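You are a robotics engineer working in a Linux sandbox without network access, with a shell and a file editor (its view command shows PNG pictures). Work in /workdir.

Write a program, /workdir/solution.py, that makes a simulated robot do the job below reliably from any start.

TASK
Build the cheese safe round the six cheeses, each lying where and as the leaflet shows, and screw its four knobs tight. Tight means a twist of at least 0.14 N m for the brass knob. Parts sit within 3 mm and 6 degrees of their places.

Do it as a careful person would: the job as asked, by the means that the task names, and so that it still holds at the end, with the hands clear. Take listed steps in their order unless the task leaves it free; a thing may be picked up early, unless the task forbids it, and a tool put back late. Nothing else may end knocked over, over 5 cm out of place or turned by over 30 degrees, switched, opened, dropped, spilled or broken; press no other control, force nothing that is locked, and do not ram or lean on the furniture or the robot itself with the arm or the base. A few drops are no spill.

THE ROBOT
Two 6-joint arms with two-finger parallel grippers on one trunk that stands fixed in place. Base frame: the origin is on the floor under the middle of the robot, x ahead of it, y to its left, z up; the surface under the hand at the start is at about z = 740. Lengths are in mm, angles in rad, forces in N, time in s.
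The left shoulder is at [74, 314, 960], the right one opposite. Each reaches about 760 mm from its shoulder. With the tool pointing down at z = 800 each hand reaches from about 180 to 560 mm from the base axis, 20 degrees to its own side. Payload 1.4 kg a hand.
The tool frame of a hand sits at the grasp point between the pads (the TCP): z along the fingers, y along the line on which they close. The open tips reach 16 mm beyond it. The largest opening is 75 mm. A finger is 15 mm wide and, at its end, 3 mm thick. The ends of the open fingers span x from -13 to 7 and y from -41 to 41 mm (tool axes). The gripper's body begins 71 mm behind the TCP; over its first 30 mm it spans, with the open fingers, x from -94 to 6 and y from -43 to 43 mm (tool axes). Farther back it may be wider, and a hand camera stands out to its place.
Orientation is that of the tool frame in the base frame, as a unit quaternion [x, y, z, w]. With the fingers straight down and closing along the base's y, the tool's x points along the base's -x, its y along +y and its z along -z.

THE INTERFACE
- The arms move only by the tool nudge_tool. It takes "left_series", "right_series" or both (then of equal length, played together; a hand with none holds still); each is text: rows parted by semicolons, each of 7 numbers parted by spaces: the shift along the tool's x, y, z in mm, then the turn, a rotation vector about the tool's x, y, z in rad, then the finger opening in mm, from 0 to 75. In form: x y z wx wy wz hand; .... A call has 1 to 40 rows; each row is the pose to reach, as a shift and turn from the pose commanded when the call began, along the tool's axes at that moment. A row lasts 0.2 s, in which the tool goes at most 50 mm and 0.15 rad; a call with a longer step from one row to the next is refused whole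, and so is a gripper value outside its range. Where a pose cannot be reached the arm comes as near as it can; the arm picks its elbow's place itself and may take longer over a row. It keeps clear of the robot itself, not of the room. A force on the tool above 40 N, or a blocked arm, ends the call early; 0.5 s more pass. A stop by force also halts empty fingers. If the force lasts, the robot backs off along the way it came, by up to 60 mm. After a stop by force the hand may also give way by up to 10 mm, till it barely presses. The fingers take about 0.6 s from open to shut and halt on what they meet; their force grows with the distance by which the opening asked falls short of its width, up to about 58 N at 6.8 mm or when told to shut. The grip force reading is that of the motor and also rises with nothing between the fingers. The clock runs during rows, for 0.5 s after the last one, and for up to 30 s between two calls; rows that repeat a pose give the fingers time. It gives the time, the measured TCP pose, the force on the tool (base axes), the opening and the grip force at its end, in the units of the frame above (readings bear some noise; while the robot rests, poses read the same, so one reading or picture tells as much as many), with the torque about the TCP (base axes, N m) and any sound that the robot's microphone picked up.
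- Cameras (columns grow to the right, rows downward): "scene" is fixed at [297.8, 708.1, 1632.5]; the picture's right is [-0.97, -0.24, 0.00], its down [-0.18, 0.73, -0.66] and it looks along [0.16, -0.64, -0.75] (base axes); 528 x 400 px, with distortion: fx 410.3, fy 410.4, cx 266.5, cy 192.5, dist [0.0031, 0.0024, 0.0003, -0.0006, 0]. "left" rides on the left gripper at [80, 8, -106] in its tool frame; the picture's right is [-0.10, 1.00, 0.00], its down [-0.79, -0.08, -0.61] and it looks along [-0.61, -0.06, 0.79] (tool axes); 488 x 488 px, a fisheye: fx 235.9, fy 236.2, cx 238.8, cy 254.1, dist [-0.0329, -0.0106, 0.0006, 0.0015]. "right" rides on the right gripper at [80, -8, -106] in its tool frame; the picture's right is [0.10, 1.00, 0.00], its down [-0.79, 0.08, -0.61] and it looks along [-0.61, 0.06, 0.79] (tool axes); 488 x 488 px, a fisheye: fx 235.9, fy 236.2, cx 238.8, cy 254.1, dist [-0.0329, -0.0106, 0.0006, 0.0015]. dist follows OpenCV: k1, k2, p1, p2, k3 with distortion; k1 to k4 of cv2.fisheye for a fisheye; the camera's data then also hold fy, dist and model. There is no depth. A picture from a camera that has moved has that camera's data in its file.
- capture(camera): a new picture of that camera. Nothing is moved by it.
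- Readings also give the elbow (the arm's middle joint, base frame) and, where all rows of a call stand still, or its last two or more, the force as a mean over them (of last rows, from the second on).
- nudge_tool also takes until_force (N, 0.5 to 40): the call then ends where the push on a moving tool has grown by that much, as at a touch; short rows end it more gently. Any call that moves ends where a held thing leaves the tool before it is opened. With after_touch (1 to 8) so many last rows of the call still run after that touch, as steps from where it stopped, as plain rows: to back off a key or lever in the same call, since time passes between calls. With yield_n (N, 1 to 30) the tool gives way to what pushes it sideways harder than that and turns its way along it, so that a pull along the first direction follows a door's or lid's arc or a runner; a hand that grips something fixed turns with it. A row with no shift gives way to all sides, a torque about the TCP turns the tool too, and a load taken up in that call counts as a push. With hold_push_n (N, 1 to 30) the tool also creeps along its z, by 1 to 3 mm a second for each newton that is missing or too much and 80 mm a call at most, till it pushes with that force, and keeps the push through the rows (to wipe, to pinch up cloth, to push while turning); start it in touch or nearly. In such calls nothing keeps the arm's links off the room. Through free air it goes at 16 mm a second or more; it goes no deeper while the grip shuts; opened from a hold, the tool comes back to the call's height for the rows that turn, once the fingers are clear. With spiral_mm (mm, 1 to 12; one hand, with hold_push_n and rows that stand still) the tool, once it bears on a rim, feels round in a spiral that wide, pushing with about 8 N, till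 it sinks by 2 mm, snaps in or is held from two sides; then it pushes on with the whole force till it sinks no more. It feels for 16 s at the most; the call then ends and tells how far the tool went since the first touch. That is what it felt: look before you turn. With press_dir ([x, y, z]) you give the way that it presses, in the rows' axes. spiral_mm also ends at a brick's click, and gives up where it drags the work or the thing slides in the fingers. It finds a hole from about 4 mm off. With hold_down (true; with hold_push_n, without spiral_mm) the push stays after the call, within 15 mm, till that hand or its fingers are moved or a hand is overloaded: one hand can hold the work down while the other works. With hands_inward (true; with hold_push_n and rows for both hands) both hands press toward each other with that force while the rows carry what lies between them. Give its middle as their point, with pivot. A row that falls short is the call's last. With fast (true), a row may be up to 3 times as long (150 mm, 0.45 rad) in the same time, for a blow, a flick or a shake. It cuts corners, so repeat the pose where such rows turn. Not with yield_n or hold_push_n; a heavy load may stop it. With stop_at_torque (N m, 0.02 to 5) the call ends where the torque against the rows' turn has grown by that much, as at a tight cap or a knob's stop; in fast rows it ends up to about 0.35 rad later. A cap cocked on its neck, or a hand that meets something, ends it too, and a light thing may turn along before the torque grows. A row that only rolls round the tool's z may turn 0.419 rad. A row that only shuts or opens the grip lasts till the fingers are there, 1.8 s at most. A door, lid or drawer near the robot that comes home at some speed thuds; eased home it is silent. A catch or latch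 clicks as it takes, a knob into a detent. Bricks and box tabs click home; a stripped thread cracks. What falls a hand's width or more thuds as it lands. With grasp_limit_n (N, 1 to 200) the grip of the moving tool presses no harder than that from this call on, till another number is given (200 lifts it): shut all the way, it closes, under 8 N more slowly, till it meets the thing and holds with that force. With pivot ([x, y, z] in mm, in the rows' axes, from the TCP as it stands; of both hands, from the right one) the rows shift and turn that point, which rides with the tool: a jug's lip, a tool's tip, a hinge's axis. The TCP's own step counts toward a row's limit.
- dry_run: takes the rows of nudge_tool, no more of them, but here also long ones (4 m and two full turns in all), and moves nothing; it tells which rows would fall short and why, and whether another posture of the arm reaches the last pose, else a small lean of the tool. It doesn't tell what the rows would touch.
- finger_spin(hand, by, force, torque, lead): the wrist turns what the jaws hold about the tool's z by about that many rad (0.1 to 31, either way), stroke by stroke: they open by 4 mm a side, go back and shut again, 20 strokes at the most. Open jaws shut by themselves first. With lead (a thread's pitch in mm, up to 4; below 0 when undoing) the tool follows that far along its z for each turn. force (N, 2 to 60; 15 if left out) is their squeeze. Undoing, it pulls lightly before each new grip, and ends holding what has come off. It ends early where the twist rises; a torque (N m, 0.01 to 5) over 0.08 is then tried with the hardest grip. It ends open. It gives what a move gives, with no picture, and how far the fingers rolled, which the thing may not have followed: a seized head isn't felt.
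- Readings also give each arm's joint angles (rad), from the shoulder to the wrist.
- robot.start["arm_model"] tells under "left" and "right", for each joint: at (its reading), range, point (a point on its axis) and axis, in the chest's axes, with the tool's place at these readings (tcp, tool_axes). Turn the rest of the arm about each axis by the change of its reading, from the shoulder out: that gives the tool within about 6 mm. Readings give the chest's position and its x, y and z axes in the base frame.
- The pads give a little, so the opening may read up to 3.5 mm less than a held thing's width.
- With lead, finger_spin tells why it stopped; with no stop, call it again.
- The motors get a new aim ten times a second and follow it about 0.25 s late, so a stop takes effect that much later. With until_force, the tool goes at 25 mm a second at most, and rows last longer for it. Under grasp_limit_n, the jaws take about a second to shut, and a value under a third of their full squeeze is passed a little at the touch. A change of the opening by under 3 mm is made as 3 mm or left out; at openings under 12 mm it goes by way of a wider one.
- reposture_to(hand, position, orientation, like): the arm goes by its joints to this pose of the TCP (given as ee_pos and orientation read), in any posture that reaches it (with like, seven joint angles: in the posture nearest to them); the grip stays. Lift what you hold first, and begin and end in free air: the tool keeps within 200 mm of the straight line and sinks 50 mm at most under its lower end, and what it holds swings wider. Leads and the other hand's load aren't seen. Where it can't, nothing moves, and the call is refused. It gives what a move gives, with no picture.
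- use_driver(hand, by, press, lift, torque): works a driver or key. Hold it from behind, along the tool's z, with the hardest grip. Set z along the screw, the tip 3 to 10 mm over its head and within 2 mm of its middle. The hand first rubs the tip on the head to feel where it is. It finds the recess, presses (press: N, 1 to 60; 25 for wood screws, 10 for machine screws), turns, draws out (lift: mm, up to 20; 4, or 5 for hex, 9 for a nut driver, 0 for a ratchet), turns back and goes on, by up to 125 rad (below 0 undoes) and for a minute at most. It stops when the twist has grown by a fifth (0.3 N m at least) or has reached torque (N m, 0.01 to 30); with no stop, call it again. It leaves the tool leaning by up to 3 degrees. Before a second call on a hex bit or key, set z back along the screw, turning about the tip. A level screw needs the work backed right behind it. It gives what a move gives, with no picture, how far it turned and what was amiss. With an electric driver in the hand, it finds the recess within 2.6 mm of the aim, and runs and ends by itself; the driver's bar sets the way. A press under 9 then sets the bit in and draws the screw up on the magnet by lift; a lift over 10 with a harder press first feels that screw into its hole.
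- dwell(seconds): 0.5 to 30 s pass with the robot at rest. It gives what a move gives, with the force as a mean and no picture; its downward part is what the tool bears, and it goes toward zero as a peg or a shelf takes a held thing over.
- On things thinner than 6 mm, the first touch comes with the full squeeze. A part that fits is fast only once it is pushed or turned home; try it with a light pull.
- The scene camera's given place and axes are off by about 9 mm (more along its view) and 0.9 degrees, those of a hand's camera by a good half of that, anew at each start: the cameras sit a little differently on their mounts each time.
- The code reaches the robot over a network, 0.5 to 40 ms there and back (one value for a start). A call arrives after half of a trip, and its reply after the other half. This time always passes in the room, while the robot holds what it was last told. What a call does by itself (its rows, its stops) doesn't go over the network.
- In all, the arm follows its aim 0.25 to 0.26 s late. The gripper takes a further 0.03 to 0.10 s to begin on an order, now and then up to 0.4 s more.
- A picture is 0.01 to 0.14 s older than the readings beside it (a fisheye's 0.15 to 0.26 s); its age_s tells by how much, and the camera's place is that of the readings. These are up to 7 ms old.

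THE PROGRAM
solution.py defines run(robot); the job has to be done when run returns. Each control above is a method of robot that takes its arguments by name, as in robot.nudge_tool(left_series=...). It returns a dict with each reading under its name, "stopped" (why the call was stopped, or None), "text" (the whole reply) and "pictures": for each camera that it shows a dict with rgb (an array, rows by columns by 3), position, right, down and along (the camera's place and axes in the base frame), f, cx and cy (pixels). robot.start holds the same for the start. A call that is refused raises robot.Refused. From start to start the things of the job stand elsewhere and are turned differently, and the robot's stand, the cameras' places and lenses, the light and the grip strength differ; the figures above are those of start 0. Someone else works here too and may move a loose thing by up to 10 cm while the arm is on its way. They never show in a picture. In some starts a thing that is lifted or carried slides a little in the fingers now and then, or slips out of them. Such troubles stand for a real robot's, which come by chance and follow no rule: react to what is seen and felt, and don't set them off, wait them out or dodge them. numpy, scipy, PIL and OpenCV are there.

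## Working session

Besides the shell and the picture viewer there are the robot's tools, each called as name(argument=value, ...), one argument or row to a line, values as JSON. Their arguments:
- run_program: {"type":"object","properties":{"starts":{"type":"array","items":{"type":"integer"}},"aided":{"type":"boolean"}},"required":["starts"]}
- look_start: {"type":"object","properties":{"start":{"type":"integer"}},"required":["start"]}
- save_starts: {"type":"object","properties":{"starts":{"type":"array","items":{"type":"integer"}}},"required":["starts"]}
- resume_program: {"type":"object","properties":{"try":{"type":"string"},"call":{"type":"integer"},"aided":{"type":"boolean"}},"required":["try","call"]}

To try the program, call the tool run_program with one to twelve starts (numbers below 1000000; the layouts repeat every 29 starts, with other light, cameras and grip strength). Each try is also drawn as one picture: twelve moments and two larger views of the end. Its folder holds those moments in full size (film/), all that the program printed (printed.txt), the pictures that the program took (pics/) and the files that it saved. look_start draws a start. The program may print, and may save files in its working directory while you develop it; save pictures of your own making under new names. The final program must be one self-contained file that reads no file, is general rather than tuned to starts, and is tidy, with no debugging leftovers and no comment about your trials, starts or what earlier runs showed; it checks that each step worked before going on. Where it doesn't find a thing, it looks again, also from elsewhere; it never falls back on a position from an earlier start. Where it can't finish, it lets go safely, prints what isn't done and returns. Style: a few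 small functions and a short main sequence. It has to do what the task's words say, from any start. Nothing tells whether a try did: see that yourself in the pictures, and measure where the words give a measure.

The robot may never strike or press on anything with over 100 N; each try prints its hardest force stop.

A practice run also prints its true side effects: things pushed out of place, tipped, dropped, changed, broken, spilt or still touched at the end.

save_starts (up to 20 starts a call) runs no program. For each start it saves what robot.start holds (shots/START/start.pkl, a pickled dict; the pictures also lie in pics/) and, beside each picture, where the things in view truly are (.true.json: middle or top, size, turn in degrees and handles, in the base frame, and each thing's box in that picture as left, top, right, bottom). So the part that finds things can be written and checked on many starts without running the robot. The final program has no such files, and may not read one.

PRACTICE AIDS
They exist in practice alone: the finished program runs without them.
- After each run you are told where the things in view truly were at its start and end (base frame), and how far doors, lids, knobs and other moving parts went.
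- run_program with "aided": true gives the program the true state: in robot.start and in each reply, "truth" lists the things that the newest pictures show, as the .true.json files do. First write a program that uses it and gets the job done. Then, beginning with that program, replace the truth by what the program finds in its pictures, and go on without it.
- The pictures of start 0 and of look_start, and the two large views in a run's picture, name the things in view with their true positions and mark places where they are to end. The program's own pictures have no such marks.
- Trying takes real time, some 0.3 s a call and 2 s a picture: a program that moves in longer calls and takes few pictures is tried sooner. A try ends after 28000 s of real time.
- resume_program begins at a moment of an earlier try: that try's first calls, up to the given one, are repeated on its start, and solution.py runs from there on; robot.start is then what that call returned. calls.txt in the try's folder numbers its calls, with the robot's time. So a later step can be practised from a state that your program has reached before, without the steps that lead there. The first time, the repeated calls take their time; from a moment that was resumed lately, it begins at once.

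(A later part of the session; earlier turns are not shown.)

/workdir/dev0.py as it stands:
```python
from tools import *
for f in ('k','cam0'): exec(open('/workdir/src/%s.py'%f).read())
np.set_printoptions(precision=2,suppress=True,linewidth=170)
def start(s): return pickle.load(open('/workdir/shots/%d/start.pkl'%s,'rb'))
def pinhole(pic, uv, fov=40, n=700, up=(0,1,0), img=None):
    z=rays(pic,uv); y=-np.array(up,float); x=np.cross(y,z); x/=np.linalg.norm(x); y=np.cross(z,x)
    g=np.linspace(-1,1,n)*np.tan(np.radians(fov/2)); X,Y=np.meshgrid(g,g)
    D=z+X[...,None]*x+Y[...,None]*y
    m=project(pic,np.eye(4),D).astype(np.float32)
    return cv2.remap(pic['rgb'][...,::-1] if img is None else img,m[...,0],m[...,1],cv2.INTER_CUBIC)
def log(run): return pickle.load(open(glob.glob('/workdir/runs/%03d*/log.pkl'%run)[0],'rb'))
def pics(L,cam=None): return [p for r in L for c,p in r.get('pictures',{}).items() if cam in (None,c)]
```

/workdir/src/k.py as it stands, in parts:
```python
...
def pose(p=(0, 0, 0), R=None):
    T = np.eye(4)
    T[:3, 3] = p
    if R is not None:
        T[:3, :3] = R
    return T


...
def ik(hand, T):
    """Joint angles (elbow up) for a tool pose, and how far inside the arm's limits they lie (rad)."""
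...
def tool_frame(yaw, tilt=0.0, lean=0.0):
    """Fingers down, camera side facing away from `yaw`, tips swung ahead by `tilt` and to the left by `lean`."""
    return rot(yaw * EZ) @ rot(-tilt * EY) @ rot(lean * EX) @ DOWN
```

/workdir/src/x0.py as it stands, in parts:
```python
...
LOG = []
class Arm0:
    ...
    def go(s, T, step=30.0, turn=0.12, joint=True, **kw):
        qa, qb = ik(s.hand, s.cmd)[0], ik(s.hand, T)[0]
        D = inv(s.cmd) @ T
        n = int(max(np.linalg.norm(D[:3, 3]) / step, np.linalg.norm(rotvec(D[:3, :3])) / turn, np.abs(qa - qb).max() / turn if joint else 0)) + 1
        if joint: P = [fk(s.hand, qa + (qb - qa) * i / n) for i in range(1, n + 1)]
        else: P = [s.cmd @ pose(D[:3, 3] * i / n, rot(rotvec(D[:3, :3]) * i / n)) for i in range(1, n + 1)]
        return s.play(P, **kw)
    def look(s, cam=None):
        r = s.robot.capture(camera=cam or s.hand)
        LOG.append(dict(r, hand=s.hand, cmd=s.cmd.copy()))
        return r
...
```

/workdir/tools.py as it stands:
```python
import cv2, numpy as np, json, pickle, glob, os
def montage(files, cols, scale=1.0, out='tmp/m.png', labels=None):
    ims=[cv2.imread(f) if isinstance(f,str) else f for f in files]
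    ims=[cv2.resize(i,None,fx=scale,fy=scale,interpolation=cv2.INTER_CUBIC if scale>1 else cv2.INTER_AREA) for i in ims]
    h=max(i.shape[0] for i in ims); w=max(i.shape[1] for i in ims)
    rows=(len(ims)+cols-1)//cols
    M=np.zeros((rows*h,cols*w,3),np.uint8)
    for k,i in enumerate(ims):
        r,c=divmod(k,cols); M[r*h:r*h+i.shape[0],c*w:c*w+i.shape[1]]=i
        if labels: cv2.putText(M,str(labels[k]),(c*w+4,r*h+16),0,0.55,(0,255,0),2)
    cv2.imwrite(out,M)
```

run_program(
  starts=[4],
  aided=true,
)

```text
start 4: the program ran to its end; ended at 84 s after 88 calls; force stops 0; side effects: none; picture: runs/006_start4/film.png
truly, at the start (base frame, mm): marble base middle [536.0, -66.0, 752.0], turned -101.0 degrees; grooved post middle [313.0, 281.0, 820.0], turned 94.0 degrees; grooved post middle [317.0, 231.0, 820.0], turned 94.0 degrees; grooved post middle [321.0, 181.0, 820.0], turned 94.0 degrees; grooved post middle [324.0, 131.0, 820.0], turned 94.0 degrees; short gauze panel middle [427.0, 208.0, 800.0], turned -88.0 degrees; short gauze panel middle [465.0, 209.0, 800.0], turned -88.0 degrees; long gauze panel middle [503.0, 211.0, 800.0], turned -88.0 degrees; long gauze panel middle [541.0, 212.0, 800.0], turned -88.0 degrees; slatted shelf middle [271.0, -498.0, 768.0], turned -85.0 degrees; wooden roof middle [469.0, -409.0, 758.0], turned 102.0 degrees; round white cheese middle [226.0, -122.0, 757.0], turned 34.0 degrees; pyramid cheese middle [304.0, -183.0, 759.0], turned -97.0 degrees; round yellow cheese middle [232.0, -304.0, 753.0], turned -138.0 degrees; heart cheese middle [230.0, 48.0, 752.0], turned 86.0 degrees; log cheese middle [448.0, 419.0, 754.0], turned -39.0 degrees
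truly, at the end (base frame, mm): marble base middle [536.0, -65.0, 752.0], turned -101.0 degrees; grooved post middle [309.0, 227.0, 823.0], turned 96.0 degrees; grooved post middle [314.0, 191.0, 821.0], turned 96.0 degrees; grooved post middle [318.0, 144.0, 820.0], turned 96.0 degrees; grooved post middle [324.0, 95.0, 820.0], turned 96.0 degrees; short gauze panel middle [427.0, 208.0, 800.0], turned -88.0 degrees; short gauze panel middle [465.0, 209.0, 800.0], turned -88.0 degrees; long gauze panel middle [503.0, 211.0, 800.0], turned -88.0 degrees; long gauze panel middle [541.0, 212.0, 800.0], turned -88.0 degrees; slatted shelf middle [271.0, -498.0, 768.0], turned -85.0 degrees; wooden roof middle [469.0, -409.0, 758.0], turned 102.0 degrees; round white cheese middle [226.0, -122.0, 757.0], turned 34.0 degrees; pyramid cheese middle [304.0, -183.0, 759.0], turned -97.0 degrees; round yellow cheese middle [232.0, -304.0, 753.0], turned -138.0 degrees; heart cheese middle [230.0, 48.0, 752.0], turned 86.0 degrees; log cheese middle [448.0, 419.0, 754.0], turned -39.0 degrees
.0, 95.0, 820.0], 'size': [26.0, 26.0, 147.0], 'yaw': 96.0, 'tilt': 0, 'foot_top_z': [747.0, 894.0]}, {'name': 'short gauze panel', 'centre': [427.0, 208.0, 800.0], 'size': [134.0, 8.0, 108.0], 'yaw': -88.0, 'tilt': 0, 'foot_top_z': [746.0, 854.0]}, {'name': 'short gauze panel', 'centre': [465.0, 209.0, 800.0], 'size': [134.0, 8.0, 108.0], 'yaw': -88.0, 'tilt': 0, 'foot_top_z': [746.0, 854.0]}, {'name': 'long gauze panel', 'centre': [503.0, 211.0, 800.0], 'size': [184.0, 8.0, 108.0], 'yaw': -88.0, 'tilt': 0, 'foot_top_z': [746.0, 854.0]}, {'name': 'long gauze panel', 'centre': [541.0, 212.0, 800.0], 'size': [184.0, 8.0, 108.0], 'yaw': -88.0, 'tilt': 0, 'foot_top_z': [746.0, 854.0]}, {'name':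 'slatted shelf', 'centre': [271.0, -498.0, 768.0], 'size': [170.0, 120.0, 56.0], 'yaw': -85.0, 'tilt': 0, 'foot_top_z': [740.0, 796.0]}, {'name': 'wooden roof', 'centre': [469.0, -409.0, 758.0], 'size': [232.0, 182.0, 37.0], 'yaw': 102.0, 'tilt': 0, 'foot_top_z': [740.0, 777.0]}, {'name': 'round white cheese', 'centre': [226.0, -122.0, 757.0], 'size': [46.0, 46.0, 34.0], 'yaw': 34.0, 'tilt': 0, 'foot_top_z': [740.0, 774.0]}, {'name': 'pyramid cheese', 'centre': [304.0, -183.0, 759.0], 'size': [46.0, 46.0, 38.0], 'yaw': -97.0, 'tilt': 0, 'foot_top_z': [740.0, 778.0]}, {'name': 'round yellow cheese', 'centre': [232.0, -304.0, 753.0], 'size': [46.0, 46.0, 26.0], 'yaw': -138.0, 'tilt': 0, 'foot_top_z': [740.0, 766.0]}, {'name': 'heart cheese', 'centre': [230.0, 48.0, 752.0], 'size': [50.0, 45.0, 24.0], 'yaw': 86.0, 'tilt': 0, 'foot_top_z': [740.0, 764.0]}, {'name': 'log cheese', 'centre': [448.0, 419.0, 754.0], 'size': [32.0, 72.0, 29.0], 'yaw': -39.0, 'tilt': 0, 'foot_top_z': [740.0, 769.0]}]
[520.6, -195.3, 769.3] [ 520. -195.  768.] [-1.5, -0.8, 0.2] None
[519.9, -189.2, 769.0] [ 520. -190.  768.] [-1.7, -1.0, 0.6] None
[520.5, -184.9, 768.4] [ 520. -185.  768.] [-0.7, -0.8, 0.7] None
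[520.2, -183.7, 768.3] [ 520. -180.  768.] [-2.2, -2.3, 1.4] None
[520.0, -182.8, 768.2] [ 520. -175.  768.] [-2.0, -3.5, 1.0] None
[519.7, -181.7, 768.4] [ 520. -170.  768.] [-2.4, -4.6, -0.6] None
[519.7, -181.1, 768.5] [ 520. -165.  768.] [-0.8, -5.5, 0.3] None
[519.6, -180.2, 768.6] [ 520. -160.  768.] [-0.1, -8.0, 0.6] None
[519.6, -179.4, 768.6] [ 520. -155.  768.] [-0.4, -8.9, 0.5] None
[519.4, -178.9, 768.8] [ 520. -150.  768.] [0.0, -10.1, 1.6] None
[519.3, -177.8, 769.1] [ 520. -145.  768.] [0.8, -10.7, 3.0] None
[519.1, -177.0, 769.1] [ 520. -140.  768.] [-0.6, -13.7, 0.2] None
```

```bash
cd /workdir; head -c 1500 runs/006_start4/printed.txt; echo; python3 -c "
from dev0 import *
L=log(6);P=pics(L)
print(len(P))
montage([p['rgb'][:330,:,::-1] for p in P[1:21]],4,0.9,'tmp/a.png',range(1,21))
montage([p['rgb'][:330,:,::-1] for p in P[21:]],4,0.9,'tmp/b.png',range(21,50))"
```

```text
skip (330, 206, 930) 110 0 -0.06452287486962094
[{'name': 'marble base', 'centre': [536.0, -66.0, 752.0], 'size': [240.0, 190.0, 24.0], 'yaw': -101.0, 'tilt': 0, 'foot_top_z': [740.0, 764.0]}, {'name': 'grooved post', 'centre': [309.0, 227.0, 823.0], 'size': [26.0, 26.0, 147.0], 'yaw': 96.0, 'tilt': 14, 'foot_top_z': [749.0, 898.0]}, {'name': 'grooved post', 'centre': [314.0, 191.0, 821.0], 'size': [26.0, 26.0, 147.0], 'yaw': 96.0, 'tilt': 2, 'foot_top_z': [747.0, 895.0]}, {'name': 'grooved post', 'centre': [318.0, 144.0, 820.0], 'size': [26.0, 26.0, 147.0], 'yaw': 96.0, 'tilt': 0, 'foot_top_z': [747.0, 894.0]}, {'name': 'grooved post', 'centre': [324.0, 95.0, 820.0], 'size': [26.0, 26.0, 147.0], 'yaw': 96.0, 'tilt': 0, 'foot_top_z': [747.0, 894.0]}, {'name': 'short gauze panel', 'centre': [427.0, 208.0, 800.0], 'size': [134.0, 8.0, 108.0], 'yaw': -88.0, 'tilt': 0, 'foot_top_z':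 [746.0, 854.0]}, {'name': 'short gauze panel', 'centre': [465.0, 209.0, 800.0], 'size': [134.0, 8.0, 108.0], 'yaw': -88.0, 'tilt': 0, 'foot_top_z': [746.0, 854.0]}, {'name': 'long gauze panel', 'centre': [503.0, 211.0, 800.0], 'size': [184.0, 8.0, 108.0], 'yaw': -88.0, 'tilt': 0, 'foot_top_z': [746.0, 854.0]}, {'name': 'long gauze panel', 'centre': [541.0, 212.0, 800.0], 'size': [184.0, 8.0, 108.0], 'yaw': -88.0, 'tilt': 0, 'foot_top_z': [746.0, 854.0]}, {'name': 'slatted shelf', 'centre': [271.0, -498.0, 768.0], 'size': [170.0, 120.0, 56.0], 'yaw': -85.0, 'tilt': 0, 'foot_top_z': [740.0, 796.0]}, {'n
37
```

View /workdir/tmp/a.png

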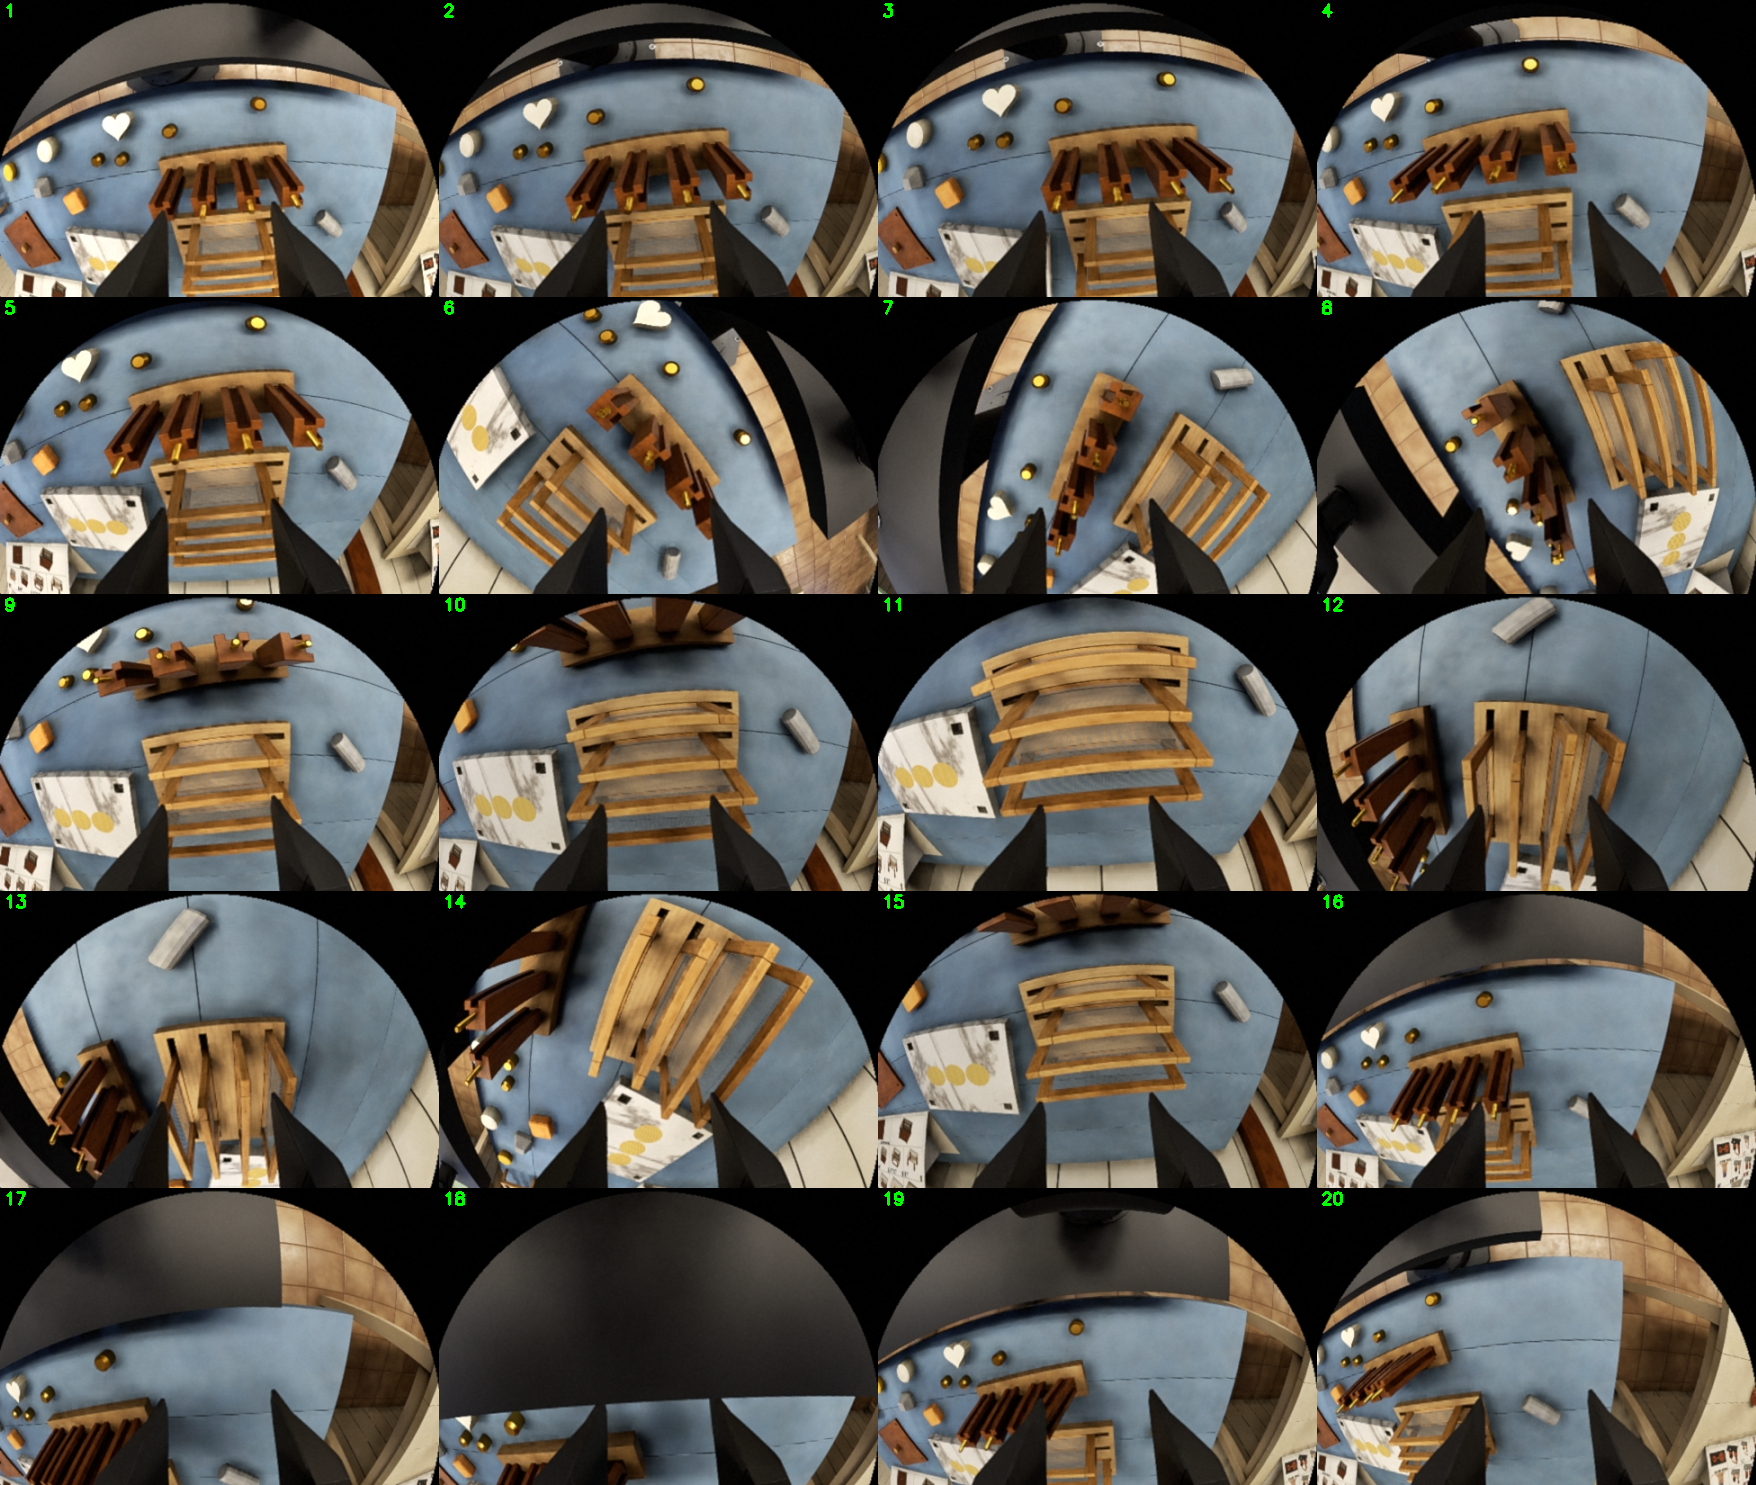

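View /workdir/tmp/b.png

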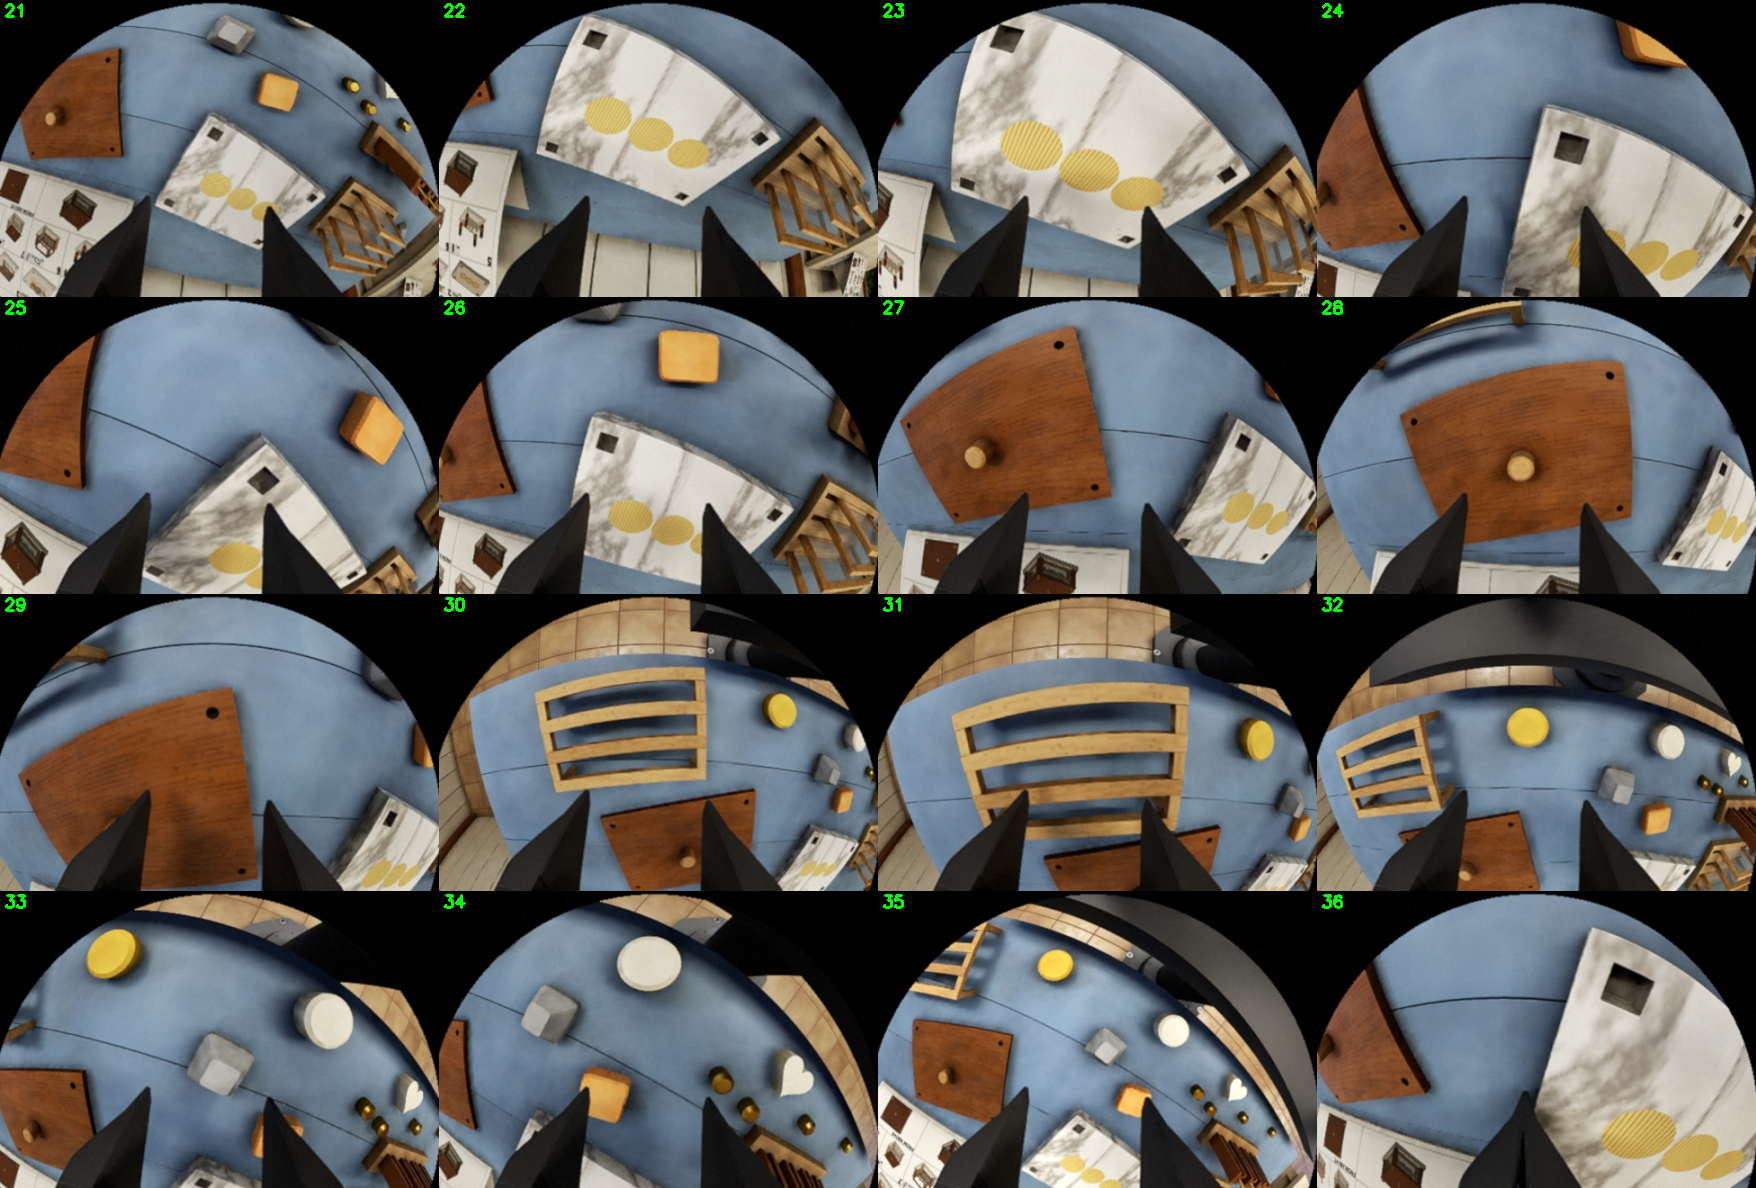

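```bash
cd /workdir; python3 -c "
from dev0 import *
L=log(6);P=pics(L)
def g(i): return (255*(i/255.)**0.7).astype(np.uint8)
def uv(k,x,y): 
    k=(k-1)%20; return ((x-439*(k%4))/.9,(y-297*(k//4))/.9)
montage([g(pinhole(P[k],uv(k,x,y),f,560,(0,-1,0))) for k,x,y,f in [(3,1090,170,36),(4,1540,150,36),(6,630,430,34),(7,1110,420,34),(9,200,655,44),(12,1360,780,50),(36,1625,985,26),(34,735,1095,22),(11,1160,690,40)]],3,1,'tmp/a.png')
"
```

```text
(no output)
```

View /workdir/tmp/a.png

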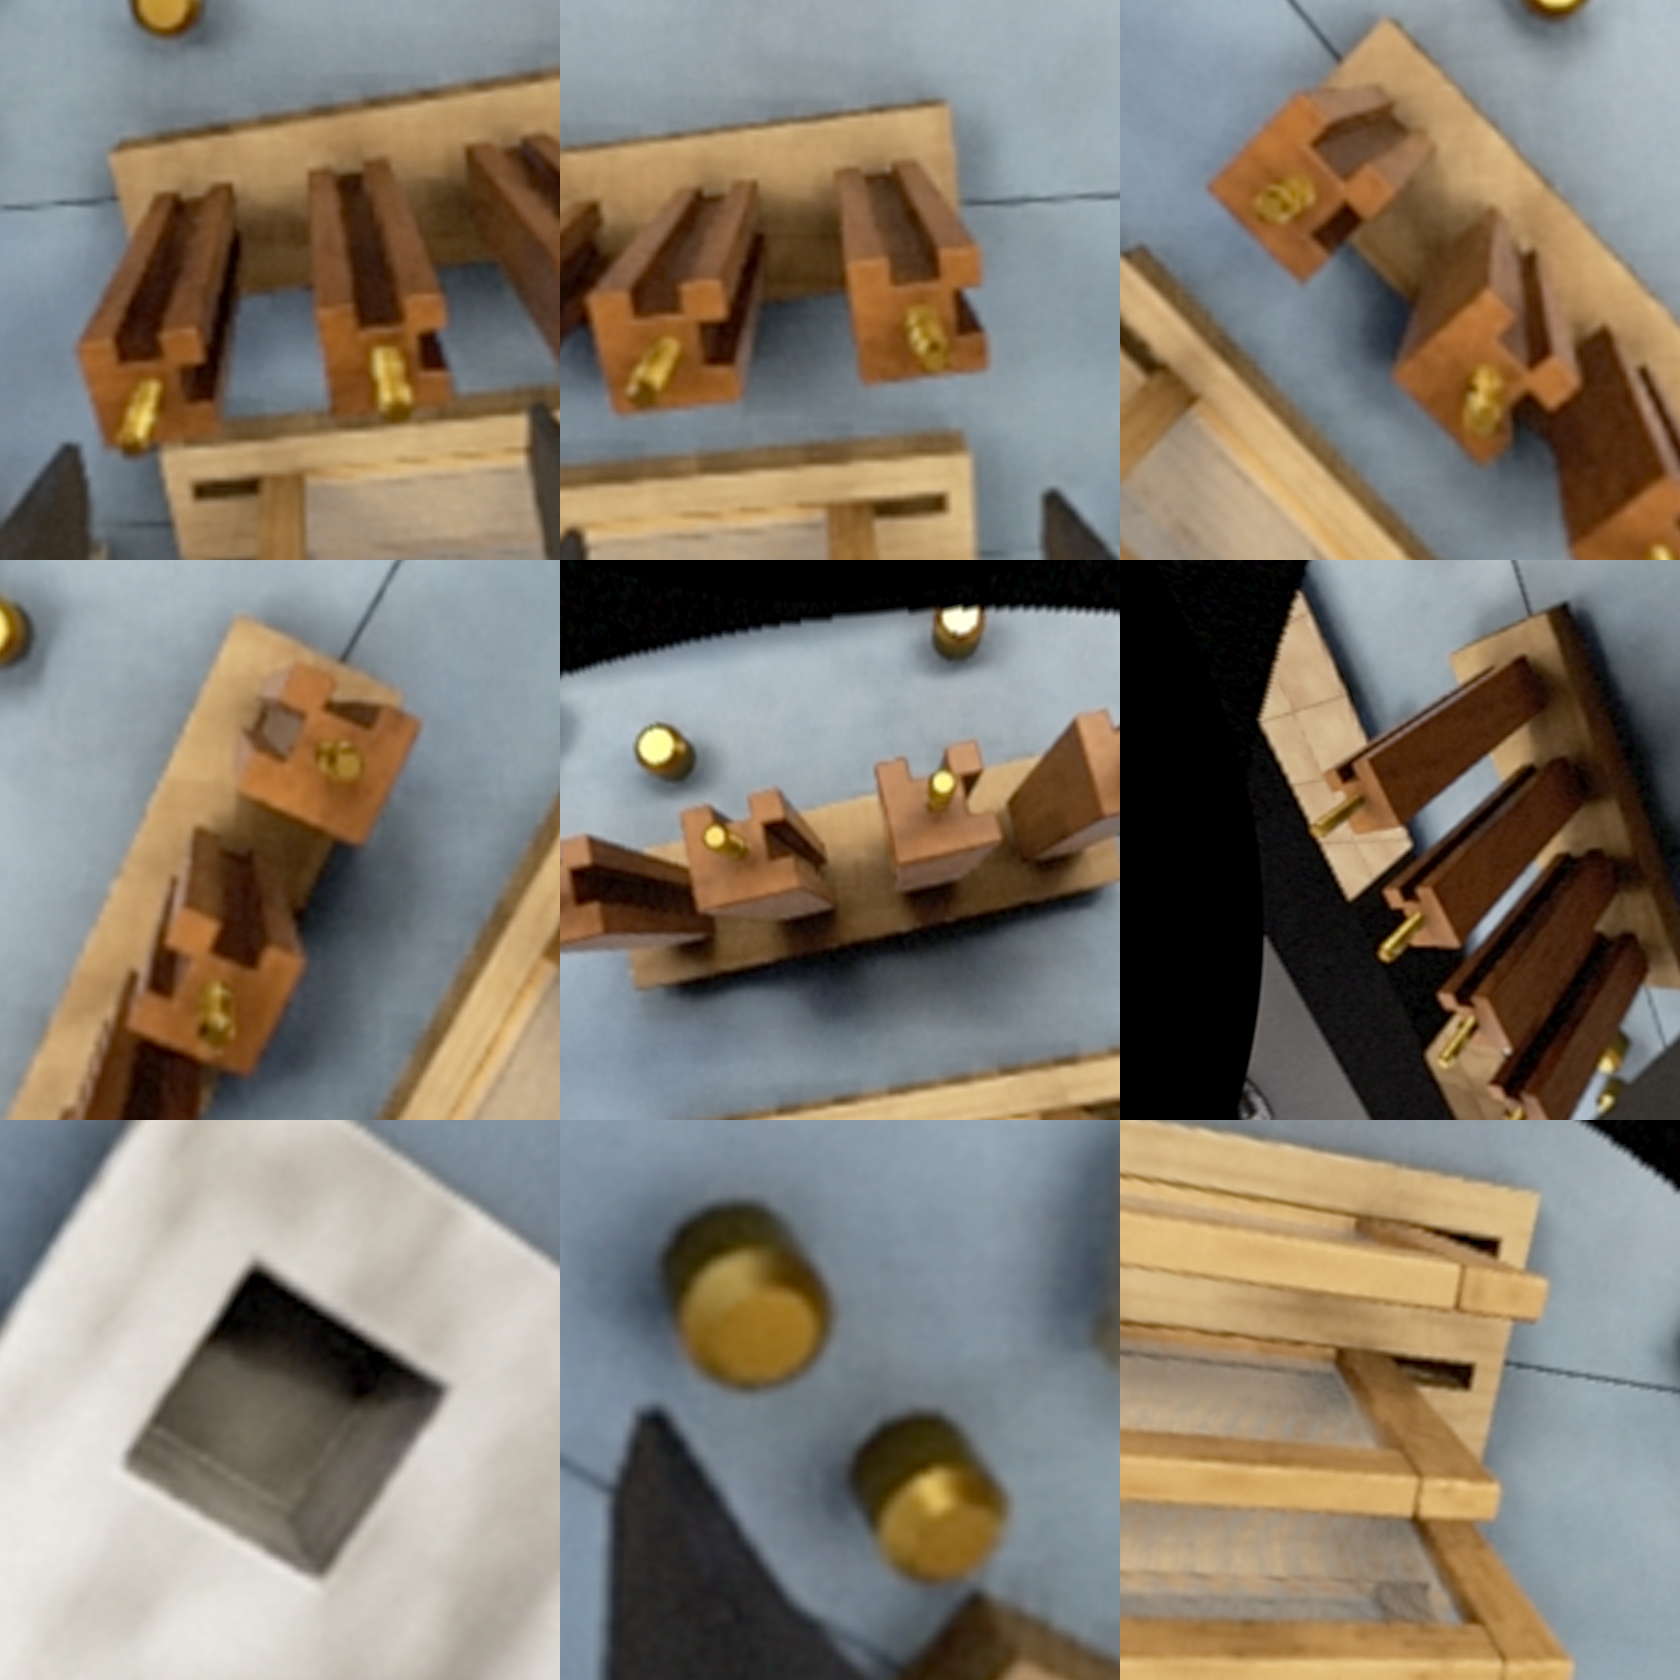

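```bash
cd /workdir; cat > src/e1.py <<'E'
def run(robot):
    A = Arm0(robot, "right")
    A.width=0.0
    yaw=np.radians(20)
    R=tool_frame(yaw,np.radians(25))
    A.go(pose((600,-120,880),R))
    A.go(pose((655,-100,830),R))
    A.go(pose((655,-100,763),R),joint=False,step=10)
    A.look()
    for k in range(14):
        r=A.go(pose((645-8*k,-100,763),R),joint=False,step=5)
        print(r["right_ee_pos"],A.cmd[:3,3],r["right_wrist_force"],r["stopped"])
        if r["stopped"]: break
    A.look()
    A.go(A.cmd@pose((-10,0,0)),joint=False)
    A.go(pose((0,0,80))@A.cmd,joint=False)
    A.look()
    A.look("scene")
    pickle.dump(LOG,open("log.pkl","wb"))
E
cat src/k.py src/x0.py src/e1.py > solution.py
```

```text
(no output)
```

run_program(
  starts=[4],
  aided=true,
)

```text
start 4: the program ran to its end; ended at 19 s after 23 calls; force stops 0; side effects: none; picture: runs/007_start4/film.png
truly, at the start (base frame, mm): marble base middle [536.0, -66.0, 752.0], turned -101.0 degrees; grooved post middle [313.0, 281.0, 820.0], turned 94.0 degrees; grooved post middle [317.0, 231.0, 820.0], turned 94.0 degrees; grooved post middle [321.0, 181.0, 820.0], turned 94.0 degrees; grooved post middle [324.0, 131.0, 820.0], turned 94.0 degrees; short gauze panel middle [427.0, 208.0, 800.0], turned -88.0 degrees; short gauze panel middle [465.0, 209.0, 800.0], turned -88.0 degrees; long gauze panel middle [503.0, 211.0, 800.0], turned -88.0 degrees; long gauze panel middle [541.0, 212.0, 800.0], turned -88.0 degrees; slatted shelf middle [271.0, -498.0, 768.0], turned -85.0 degrees; wooden roof middle [469.0, -409.0, 758.0], turned 102.0 degrees; round white cheese middle [226.0, -122.0, 757.0], turned 34.0 degrees; pyramid cheese middle [304.0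, -183.0, 759.0], turned -97.0 degrees; round yellow cheese middle [232.0, -304.0, 753.0], turned -138.0 degrees; heart cheese middle [230.0, 48.0, 752.0], turned 86.0 degrees; log cheese middle [448.0, 419.0, 754.0], turned -39.0 degrees
truly, at the end (base frame, mm): marble base middle [536.0, -66.0, 752.0], turned -101.0 degrees; grooved post middle [313.0, 281.0, 820.0], turned 94.0 degrees; grooved post middle [317.0, 231.0, 820.0], turned 94.0 degrees; grooved post middle [321.0, 181.0, 820.0], turned 94.0 degrees; grooved post middle [324.0, 131.0, 820.0], turned 94.0 degrees; short gauze panel middle [427.0, 208.0, 800.0], turned -88.0 degrees; short gauze panel middle [465.0, 209.0, 800.0], turned -88.0 degrees; long gauze panel middle [503.0, 211.0, 800.0], turned -88.0 degrees; long gauze panel middle [541.0, 212.0, 800.0], turned -88.0 degrees; slatted shelf middle [271.0, -498.0, 768.0], turned -85.0 degrees; wooden roof middle [469.0, -409.0, 758.0], turned 102.0 degrees; round white cheese middle [226.0, -122.0, 757.0], turned 34.0 degrees; pyramid cheese middle [304.0, -183.0, 759.0], turned -97.0 degrees; round yellow cheese middle [232.0, -304.0, 753.0], turned -138.0 degrees; heart cheese middle [230.0, 48.0, 752.0], turned 86.0 degrees; log cheese middle [448.0, 419.0, 754.0], turned -39.0 degrees
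[606.4, -113.0, 820.5] [ 645. -100.  763.] [1.7, 0.7, -0.3] None
[599.4, -112.7, 819.9] [ 637. -100.  763.] [2.4, 0.7, -0.6] None
[591.1, -112.2, 820.7] [ 629. -100.  763.] [3.7, 1.7, -0.1] None
[582.9, -113.0, 820.1] [ 621. -100.  763.] [2.5, -0.7, -0.1] None
[575.4, -113.6, 820.6] [ 613. -100.  763.] [1.3, 0.6, 1.4] None
[566.2, -114.1, 821.1] [ 605. -100.  763.] [3.4, 0.9, 0.3] None
[558.9, -114.6, 820.3] [ 597. -100.  763.] [2.3, -0.1, -0.5] None
[550.9, -113.6, 820.6] [ 589. -100.  763.] [1.8, 0.6, -0.3] None
[542.6, -113.9, 820.3] [ 581. -100.  763.] [2.1, 0.8, 0.1] None
[534.7, -112.9, 820.2] [ 573. -100.  763.] [0.6, 0.4, 0.2] None
[526.2, -113.6, 820.8] [ 565. -100.  763.] [1.4, 0.7, -0.3] None
[518.7, -113.4, 820.6] [ 557. -100.  763.] [1.5, 0.3, -0.3] None
[511.2, -113.6, 820.8] [ 549. -100.  763.] [2.2, 1.1, -1.0] None
[503.0, -114.1, 821.0] [ 541. -100.  763.] [1.1, 0.6, 0.6] None
```

```bash
cd /workdir; sed -i 's/np.radians(25))/np.radians(42))/; s/(655,-100,763)/(650,-100,760)/; s/(645-8\*k,-100,763)/(640-8*k,-100,760)/' src/e1.py; cat src/k.py src/x0.py src/e1.py > solution.py; python3 -c "
from dev0 import *
print(ik('right',pose((655,-100,760),tool_frame(np.radians(20),np.radians(42)))))"
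```

```text
(array([ 0.32,  1.18,  1.  ,  0.23,  1.55, -0.02]), np.float64(0.3651377219949666))
```

run_program(
  starts=[4],
  aided=true,
)

```text
start 4: the program ran to its end; ended at 21 s after 23 calls; force stops 0; side effects: none; picture: runs/008_start4/film.png
truly, at the start (base frame, mm): marble base middle [536.0, -66.0, 752.0], turned -101.0 degrees; grooved post middle [313.0, 281.0, 820.0], turned 94.0 degrees; grooved post middle [317.0, 231.0, 820.0], turned 94.0 degrees; grooved post middle [321.0, 181.0, 820.0], turned 94.0 degrees; grooved post middle [324.0, 131.0, 820.0], turned 94.0 degrees; short gauze panel middle [427.0, 208.0, 800.0], turned -88.0 degrees; short gauze panel middle [465.0, 209.0, 800.0], turned -88.0 degrees; long gauze panel middle [503.0, 211.0, 800.0], turned -88.0 degrees; long gauze panel middle [541.0, 212.0, 800.0], turned -88.0 degrees; slatted shelf middle [271.0, -498.0, 768.0], turned -85.0 degrees; wooden roof middle [469.0, -409.0, 758.0], turned 102.0 degrees; round white cheese middle [226.0, -122.0, 757.0], turned 34.0 degrees; pyramid cheese middle [304.0, -183.0, 759.0], turned -97.0 degrees; round yellow cheese middle [232.0, -304.0, 753.0], turned -138.0 degrees; heart cheese middle [230.0, 48.0, 752.0], turned 86.0 degrees; log cheese middle [448.0, 419.0, 754.0], turned -39.0 degrees
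truly, at the end (base frame, mm): marble base middle [535.0, -65.0, 752.0], turned -101.0 degrees; grooved post middle [313.0, 281.0, 820.0], turned 94.0 degrees; grooved post middle [317.0, 231.0, 820.0], turned 94.0 degrees; grooved post middle [321.0, 181.0, 820.0], turned 94.0 degrees; grooved post middle [324.0, 131.0, 820.0], turned 94.0 degrees; short gauze panel middle [427.0, 208.0, 800.0], turned -88.0 degrees; short gauze panel middle [465.0, 209.0, 800.0], turned -88.0 degrees; long gauze panel middle [503.0, 211.0, 800.0], turned -88.0 degrees; long gauze panel middle [541.0, 212.0, 800.0], turned -88.0 degrees; slatted shelf middle [271.0, -498.0, 768.0], turned -85.0 degrees; wooden roof middle [469.0, -409.0, 758.0], turned 102.0 degrees; round white cheese middle [226.0, -122.0, 757.0], turned 34.0 degrees; pyramid cheese middle [304.0, -183.0, 759.0], turned -97.0 degrees; round yellow cheese middle [232.0, -304.0, 753.0], turned -138.0 degrees; heart cheese middle [230.0, 48.0, 752.0], turned 86.0 degrees; log cheese middle [448.0, 419.0, 754.0], turned -39.0 degrees
[649.3, -99.7, 768.0] [ 640. -100.  760.] [2.6, 1.3, 3.1] None
[643.7, -99.1, 768.5] [ 632. -100.  760.] [3.4, 0.5, 1.6] None
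[639.4, -99.0, 771.0] [ 624. -100.  760.] [6.6, 0.3, 0.0] None
[636.3, -99.7, 773.3] [ 616. -100.  760.] [5.2, -0.3, 3.6] None
[631.8, -100.4, 777.9] [ 608. -100.  760.] [7.4, 0.6, -0.1] None
[627.0, -101.3, 780.2] [ 600. -100.  760.] [8.1, 0.0, 1.6] None
[622.4, -101.4, 783.2] [ 592. -100.  760.] [9.1, -0.3, -0.4] None
[617.7, -101.0, 785.9] [ 584. -100.  760.] [8.4, -1.1, 2.2] None
[607.2, -93.4, 788.9] [ 576. -100.  760.] [-0.3, 0.3, 8.8] None
[596.9, -89.8, 788.2] [ 568. -100.  760.] [0.7, 0.4, 9.6] None
[588.6, -89.5, 788.1] [ 560. -100.  760.] [0.7, 0.1, 10.4] None
[580.1, -88.4, 788.3] [ 552. -100.  760.] [0.9, -0.4, 9.5] None
[572.6, -88.6, 788.0] [ 544. -100.  760.] [0.8, 0.0, 10.3] None
[565.1, -88.8, 787.9] [ 536. -100.  760.] [0.9, 0.0, 10.7] None
```

```bash
cd /workdir; cat > src/e1.py <<'E'
def run(robot):
    A = Arm0(robot, "right")
    A.width=0.0
    R=tool_frame(0,np.radians(15))
    A.go(pose((520,-230,860),R))
    A.go(pose((520,-230,768),R),joint=False,step=10)
    for k in range(14):
        r=A.go(pose((520,-170+9*k,768),R),joint=False,step=5)
        print(r["right_ee_pos"],A.cmd[:3,3],r["right_wrist_force"],r["stopped"],r["right_joint angles"])
        if r["stopped"]: break
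    A.look()
    A.go(pose((520,-230,768),R),joint=False,step=10)
    A.go(pose((520,-230,860),R),joint=False,step=10)
    A.look()
    A.look("scene")
    pickle.dump(LOG,open("log.pkl","wb"))
E
cat src/k.py src/x0.py src/e1.py > solution.py
```

```text
(no output)
```

run_program(
  starts=[4],
  aided=true,
)

```text
start 4: the program ran to its end; ended at 27 s after 21 calls; force stops 0; side effects: none; picture: runs/009_start4/film.png
truly, at the start (base frame, mm): marble base middle [536.0, -66.0, 752.0], turned -101.0 degrees; grooved post middle [313.0, 281.0, 820.0], turned 94.0 degrees; grooved post middle [317.0, 231.0, 820.0], turned 94.0 degrees; grooved post middle [321.0, 181.0, 820.0], turned 94.0 degrees; grooved post middle [324.0, 131.0, 820.0], turned 94.0 degrees; short gauze panel middle [427.0, 208.0, 800.0], turned -88.0 degrees; short gauze panel middle [465.0, 209.0, 800.0], turned -88.0 degrees; long gauze panel middle [503.0, 211.0, 800.0], turned -88.0 degrees; long gauze panel middle [541.0, 212.0, 800.0], turned -88.0 degrees; slatted shelf middle [271.0, -498.0, 768.0], turned -85.0 degrees; wooden roof middle [469.0, -409.0, 758.0], turned 102.0 degrees; round white cheese middle [226.0, -122.0, 757.0], turned 34.0 degrees; pyramid cheese middle [304.0, -183.0, 759.0], turned -97.0 degrees; round yellow cheese middle [232.0, -304.0, 753.0], turned -138.0 degrees; heart cheese middle [230.0, 48.0, 752.0], turned 86.0 degrees; log cheese middle [448.0, 419.0, 754.0], turned -39.0 degrees
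truly, at the end (base frame, mm): marble base middle [536.0, -21.0, 752.0], turned -102.0 degrees; grooved post middle [313.0, 281.0, 820.0], turned 94.0 degrees; grooved post middle [317.0, 231.0, 820.0], turned 94.0 degrees; grooved post middle [321.0, 181.0, 820.0], turned 94.0 degrees; grooved post middle [324.0, 131.0, 820.0], turned 94.0 degrees; short gauze panel middle [428.0, 217.0, 800.0], turned -89.0 degrees; short gauze panel middle [466.0, 218.0, 800.0], turned -89.0 degrees; long gauze panel middle [504.0, 219.0, 800.0], turned -89.0 degrees; long gauze panel middle [542.0, 220.0, 800.0], turned -89.0 degrees; slatted shelf middle [271.0, -498.0, 768.0], turned -85.0 degrees; wooden roof middle [469.0, -409.0, 758.0], turned 102.0 degrees; round white cheese middle [226.0, -122.0, 757.0], turned 34.0 degrees; pyramid cheese middle [304.0, -183.0, 759.0], turned -97.0 degrees; round yellow cheese middle [232.0, -304.0, 753.0], turned -138.0 degrees; heart cheese middle [230.0, 48.0, 752.0], turned 86.0 degrees; log cheese middle [448.0, 419.0, 754.0], turned -39.0 degrees
[520.2, -181.9, 768.8] [ 520. -170.  768.] [-0.7, -5.6, -1.3] None [0.269, 0.925, 0.0, 1.323, 0.656, 1.688, 0.253]
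[520.0, -180.3, 768.8] [ 520. -161.  768.] [-1.6, -7.4, 2.3] None [0.283, 0.934, 0.0, 1.306, 0.672, 1.723, 0.264]
[520.0, -178.9, 768.7] [ 520. -152.  768.] [-0.9, -9.4, 0.9] None [0.297, 0.949, 0.0, 1.278, 0.702, 1.756, 0.272]
[519.8, -177.5, 769.3] [ 520. -143.  768.] [0.1, -11.7, -1.2] None [0.312, 0.962, 0.0, 1.255, 0.723, 1.791, 0.284]
[518.4, -173.3, 769.8] [ 520. -134.  768.] [-1.1, -13.1, 1.3] None [0.328, 0.972, 0.0, 1.232, 0.747, 1.815, 0.298]
[516.9, -166.8, 771.5] [ 520. -125.  768.] [-1.4, -12.8, 3.8] None [0.346, 0.983, 0.0, 1.206, 0.777, 1.829, 0.312]
[515.8, -161.3, 772.4] [ 520. -116.  768.] [-0.5, -13.0, 6.2] None [0.361, 0.995, 0.0, 1.18, 0.801, 1.845, 0.326]
[514.6, -156.1, 773.1] [ 520. -107.  768.] [-0.1, -14.1, 7.4] None [0.375, 1.007, 0.0, 1.154, 0.826, 1.857, 0.337]
[513.9, -150.3, 774.2] [520. -98. 768.] [-2.1, -13.9, 6.3] None [0.393, 1.026, 0.0, 1.115, 0.86, 1.873, 0.349]
[512.7, -144.2, 775.0] [520. -89. 768.] [-1.1, -14.9, 9.1] None [0.41, 1.044, 0.0, 1.08, 0.89, 1.888, 0.361]
[511.3, -136.8, 775.7] [520. -80. 768.] [-1.2, -14.1, 9.6] None [0.428, 1.061, 0.0, 1.045, 0.92, 1.901, 0.377]
[510.5, -131.9, 775.9] [520. -71. 768.] [-2.5, -18.0, 8.0] None [0.442, 1.08, 0.0, 1.007, 0.949, 1.913, 0.387]
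[510.0, -126.7, 776.9] [520. -62. 768.] [-1.7, -17.2, 12.2] None [0.456, 1.107, 0.0, 0.956, 0.991, 1.927, 0.398]
[509.2, -120.5, 777.2] [520. -53. 768.] [-2.1, -16.0, 9.8] None [0.469, 1.133, 0.0, 0.906, 1.03, 1.934, 0.408]
```

```bash
cd /workdir; cat > src/e1.py <<'E'
def run(robot):
    A = Arm0(robot, "right")
    A.width=0.0
    R=tool_frame(0,np.radians(35))
    A.go(pose((600,-130,860),R))
    A.go(pose((600,-130,770),R),joint=False,step=10)
    for k in range(10):
        T=pose((600,-80+14*k,768),R)
        if ik("right",T)[1]<0.03: break
        r=A.go(T,joint=False,step=5)
        print(r["right_ee_pos"],A.cmd[:3,3],r["right_wrist_force"],r["stopped"],r["right_joint angles"])
        if r["stopped"]: break
    A.go(pose((600,-100,770),R),joint=False,step=10)
    A.go(pose((600,-100,860),R),joint=False,step=10)
    A.look("scene")
E
cat src/k.py src/x0.py src/e1.py > solution.py
```

```text
(no output)
```

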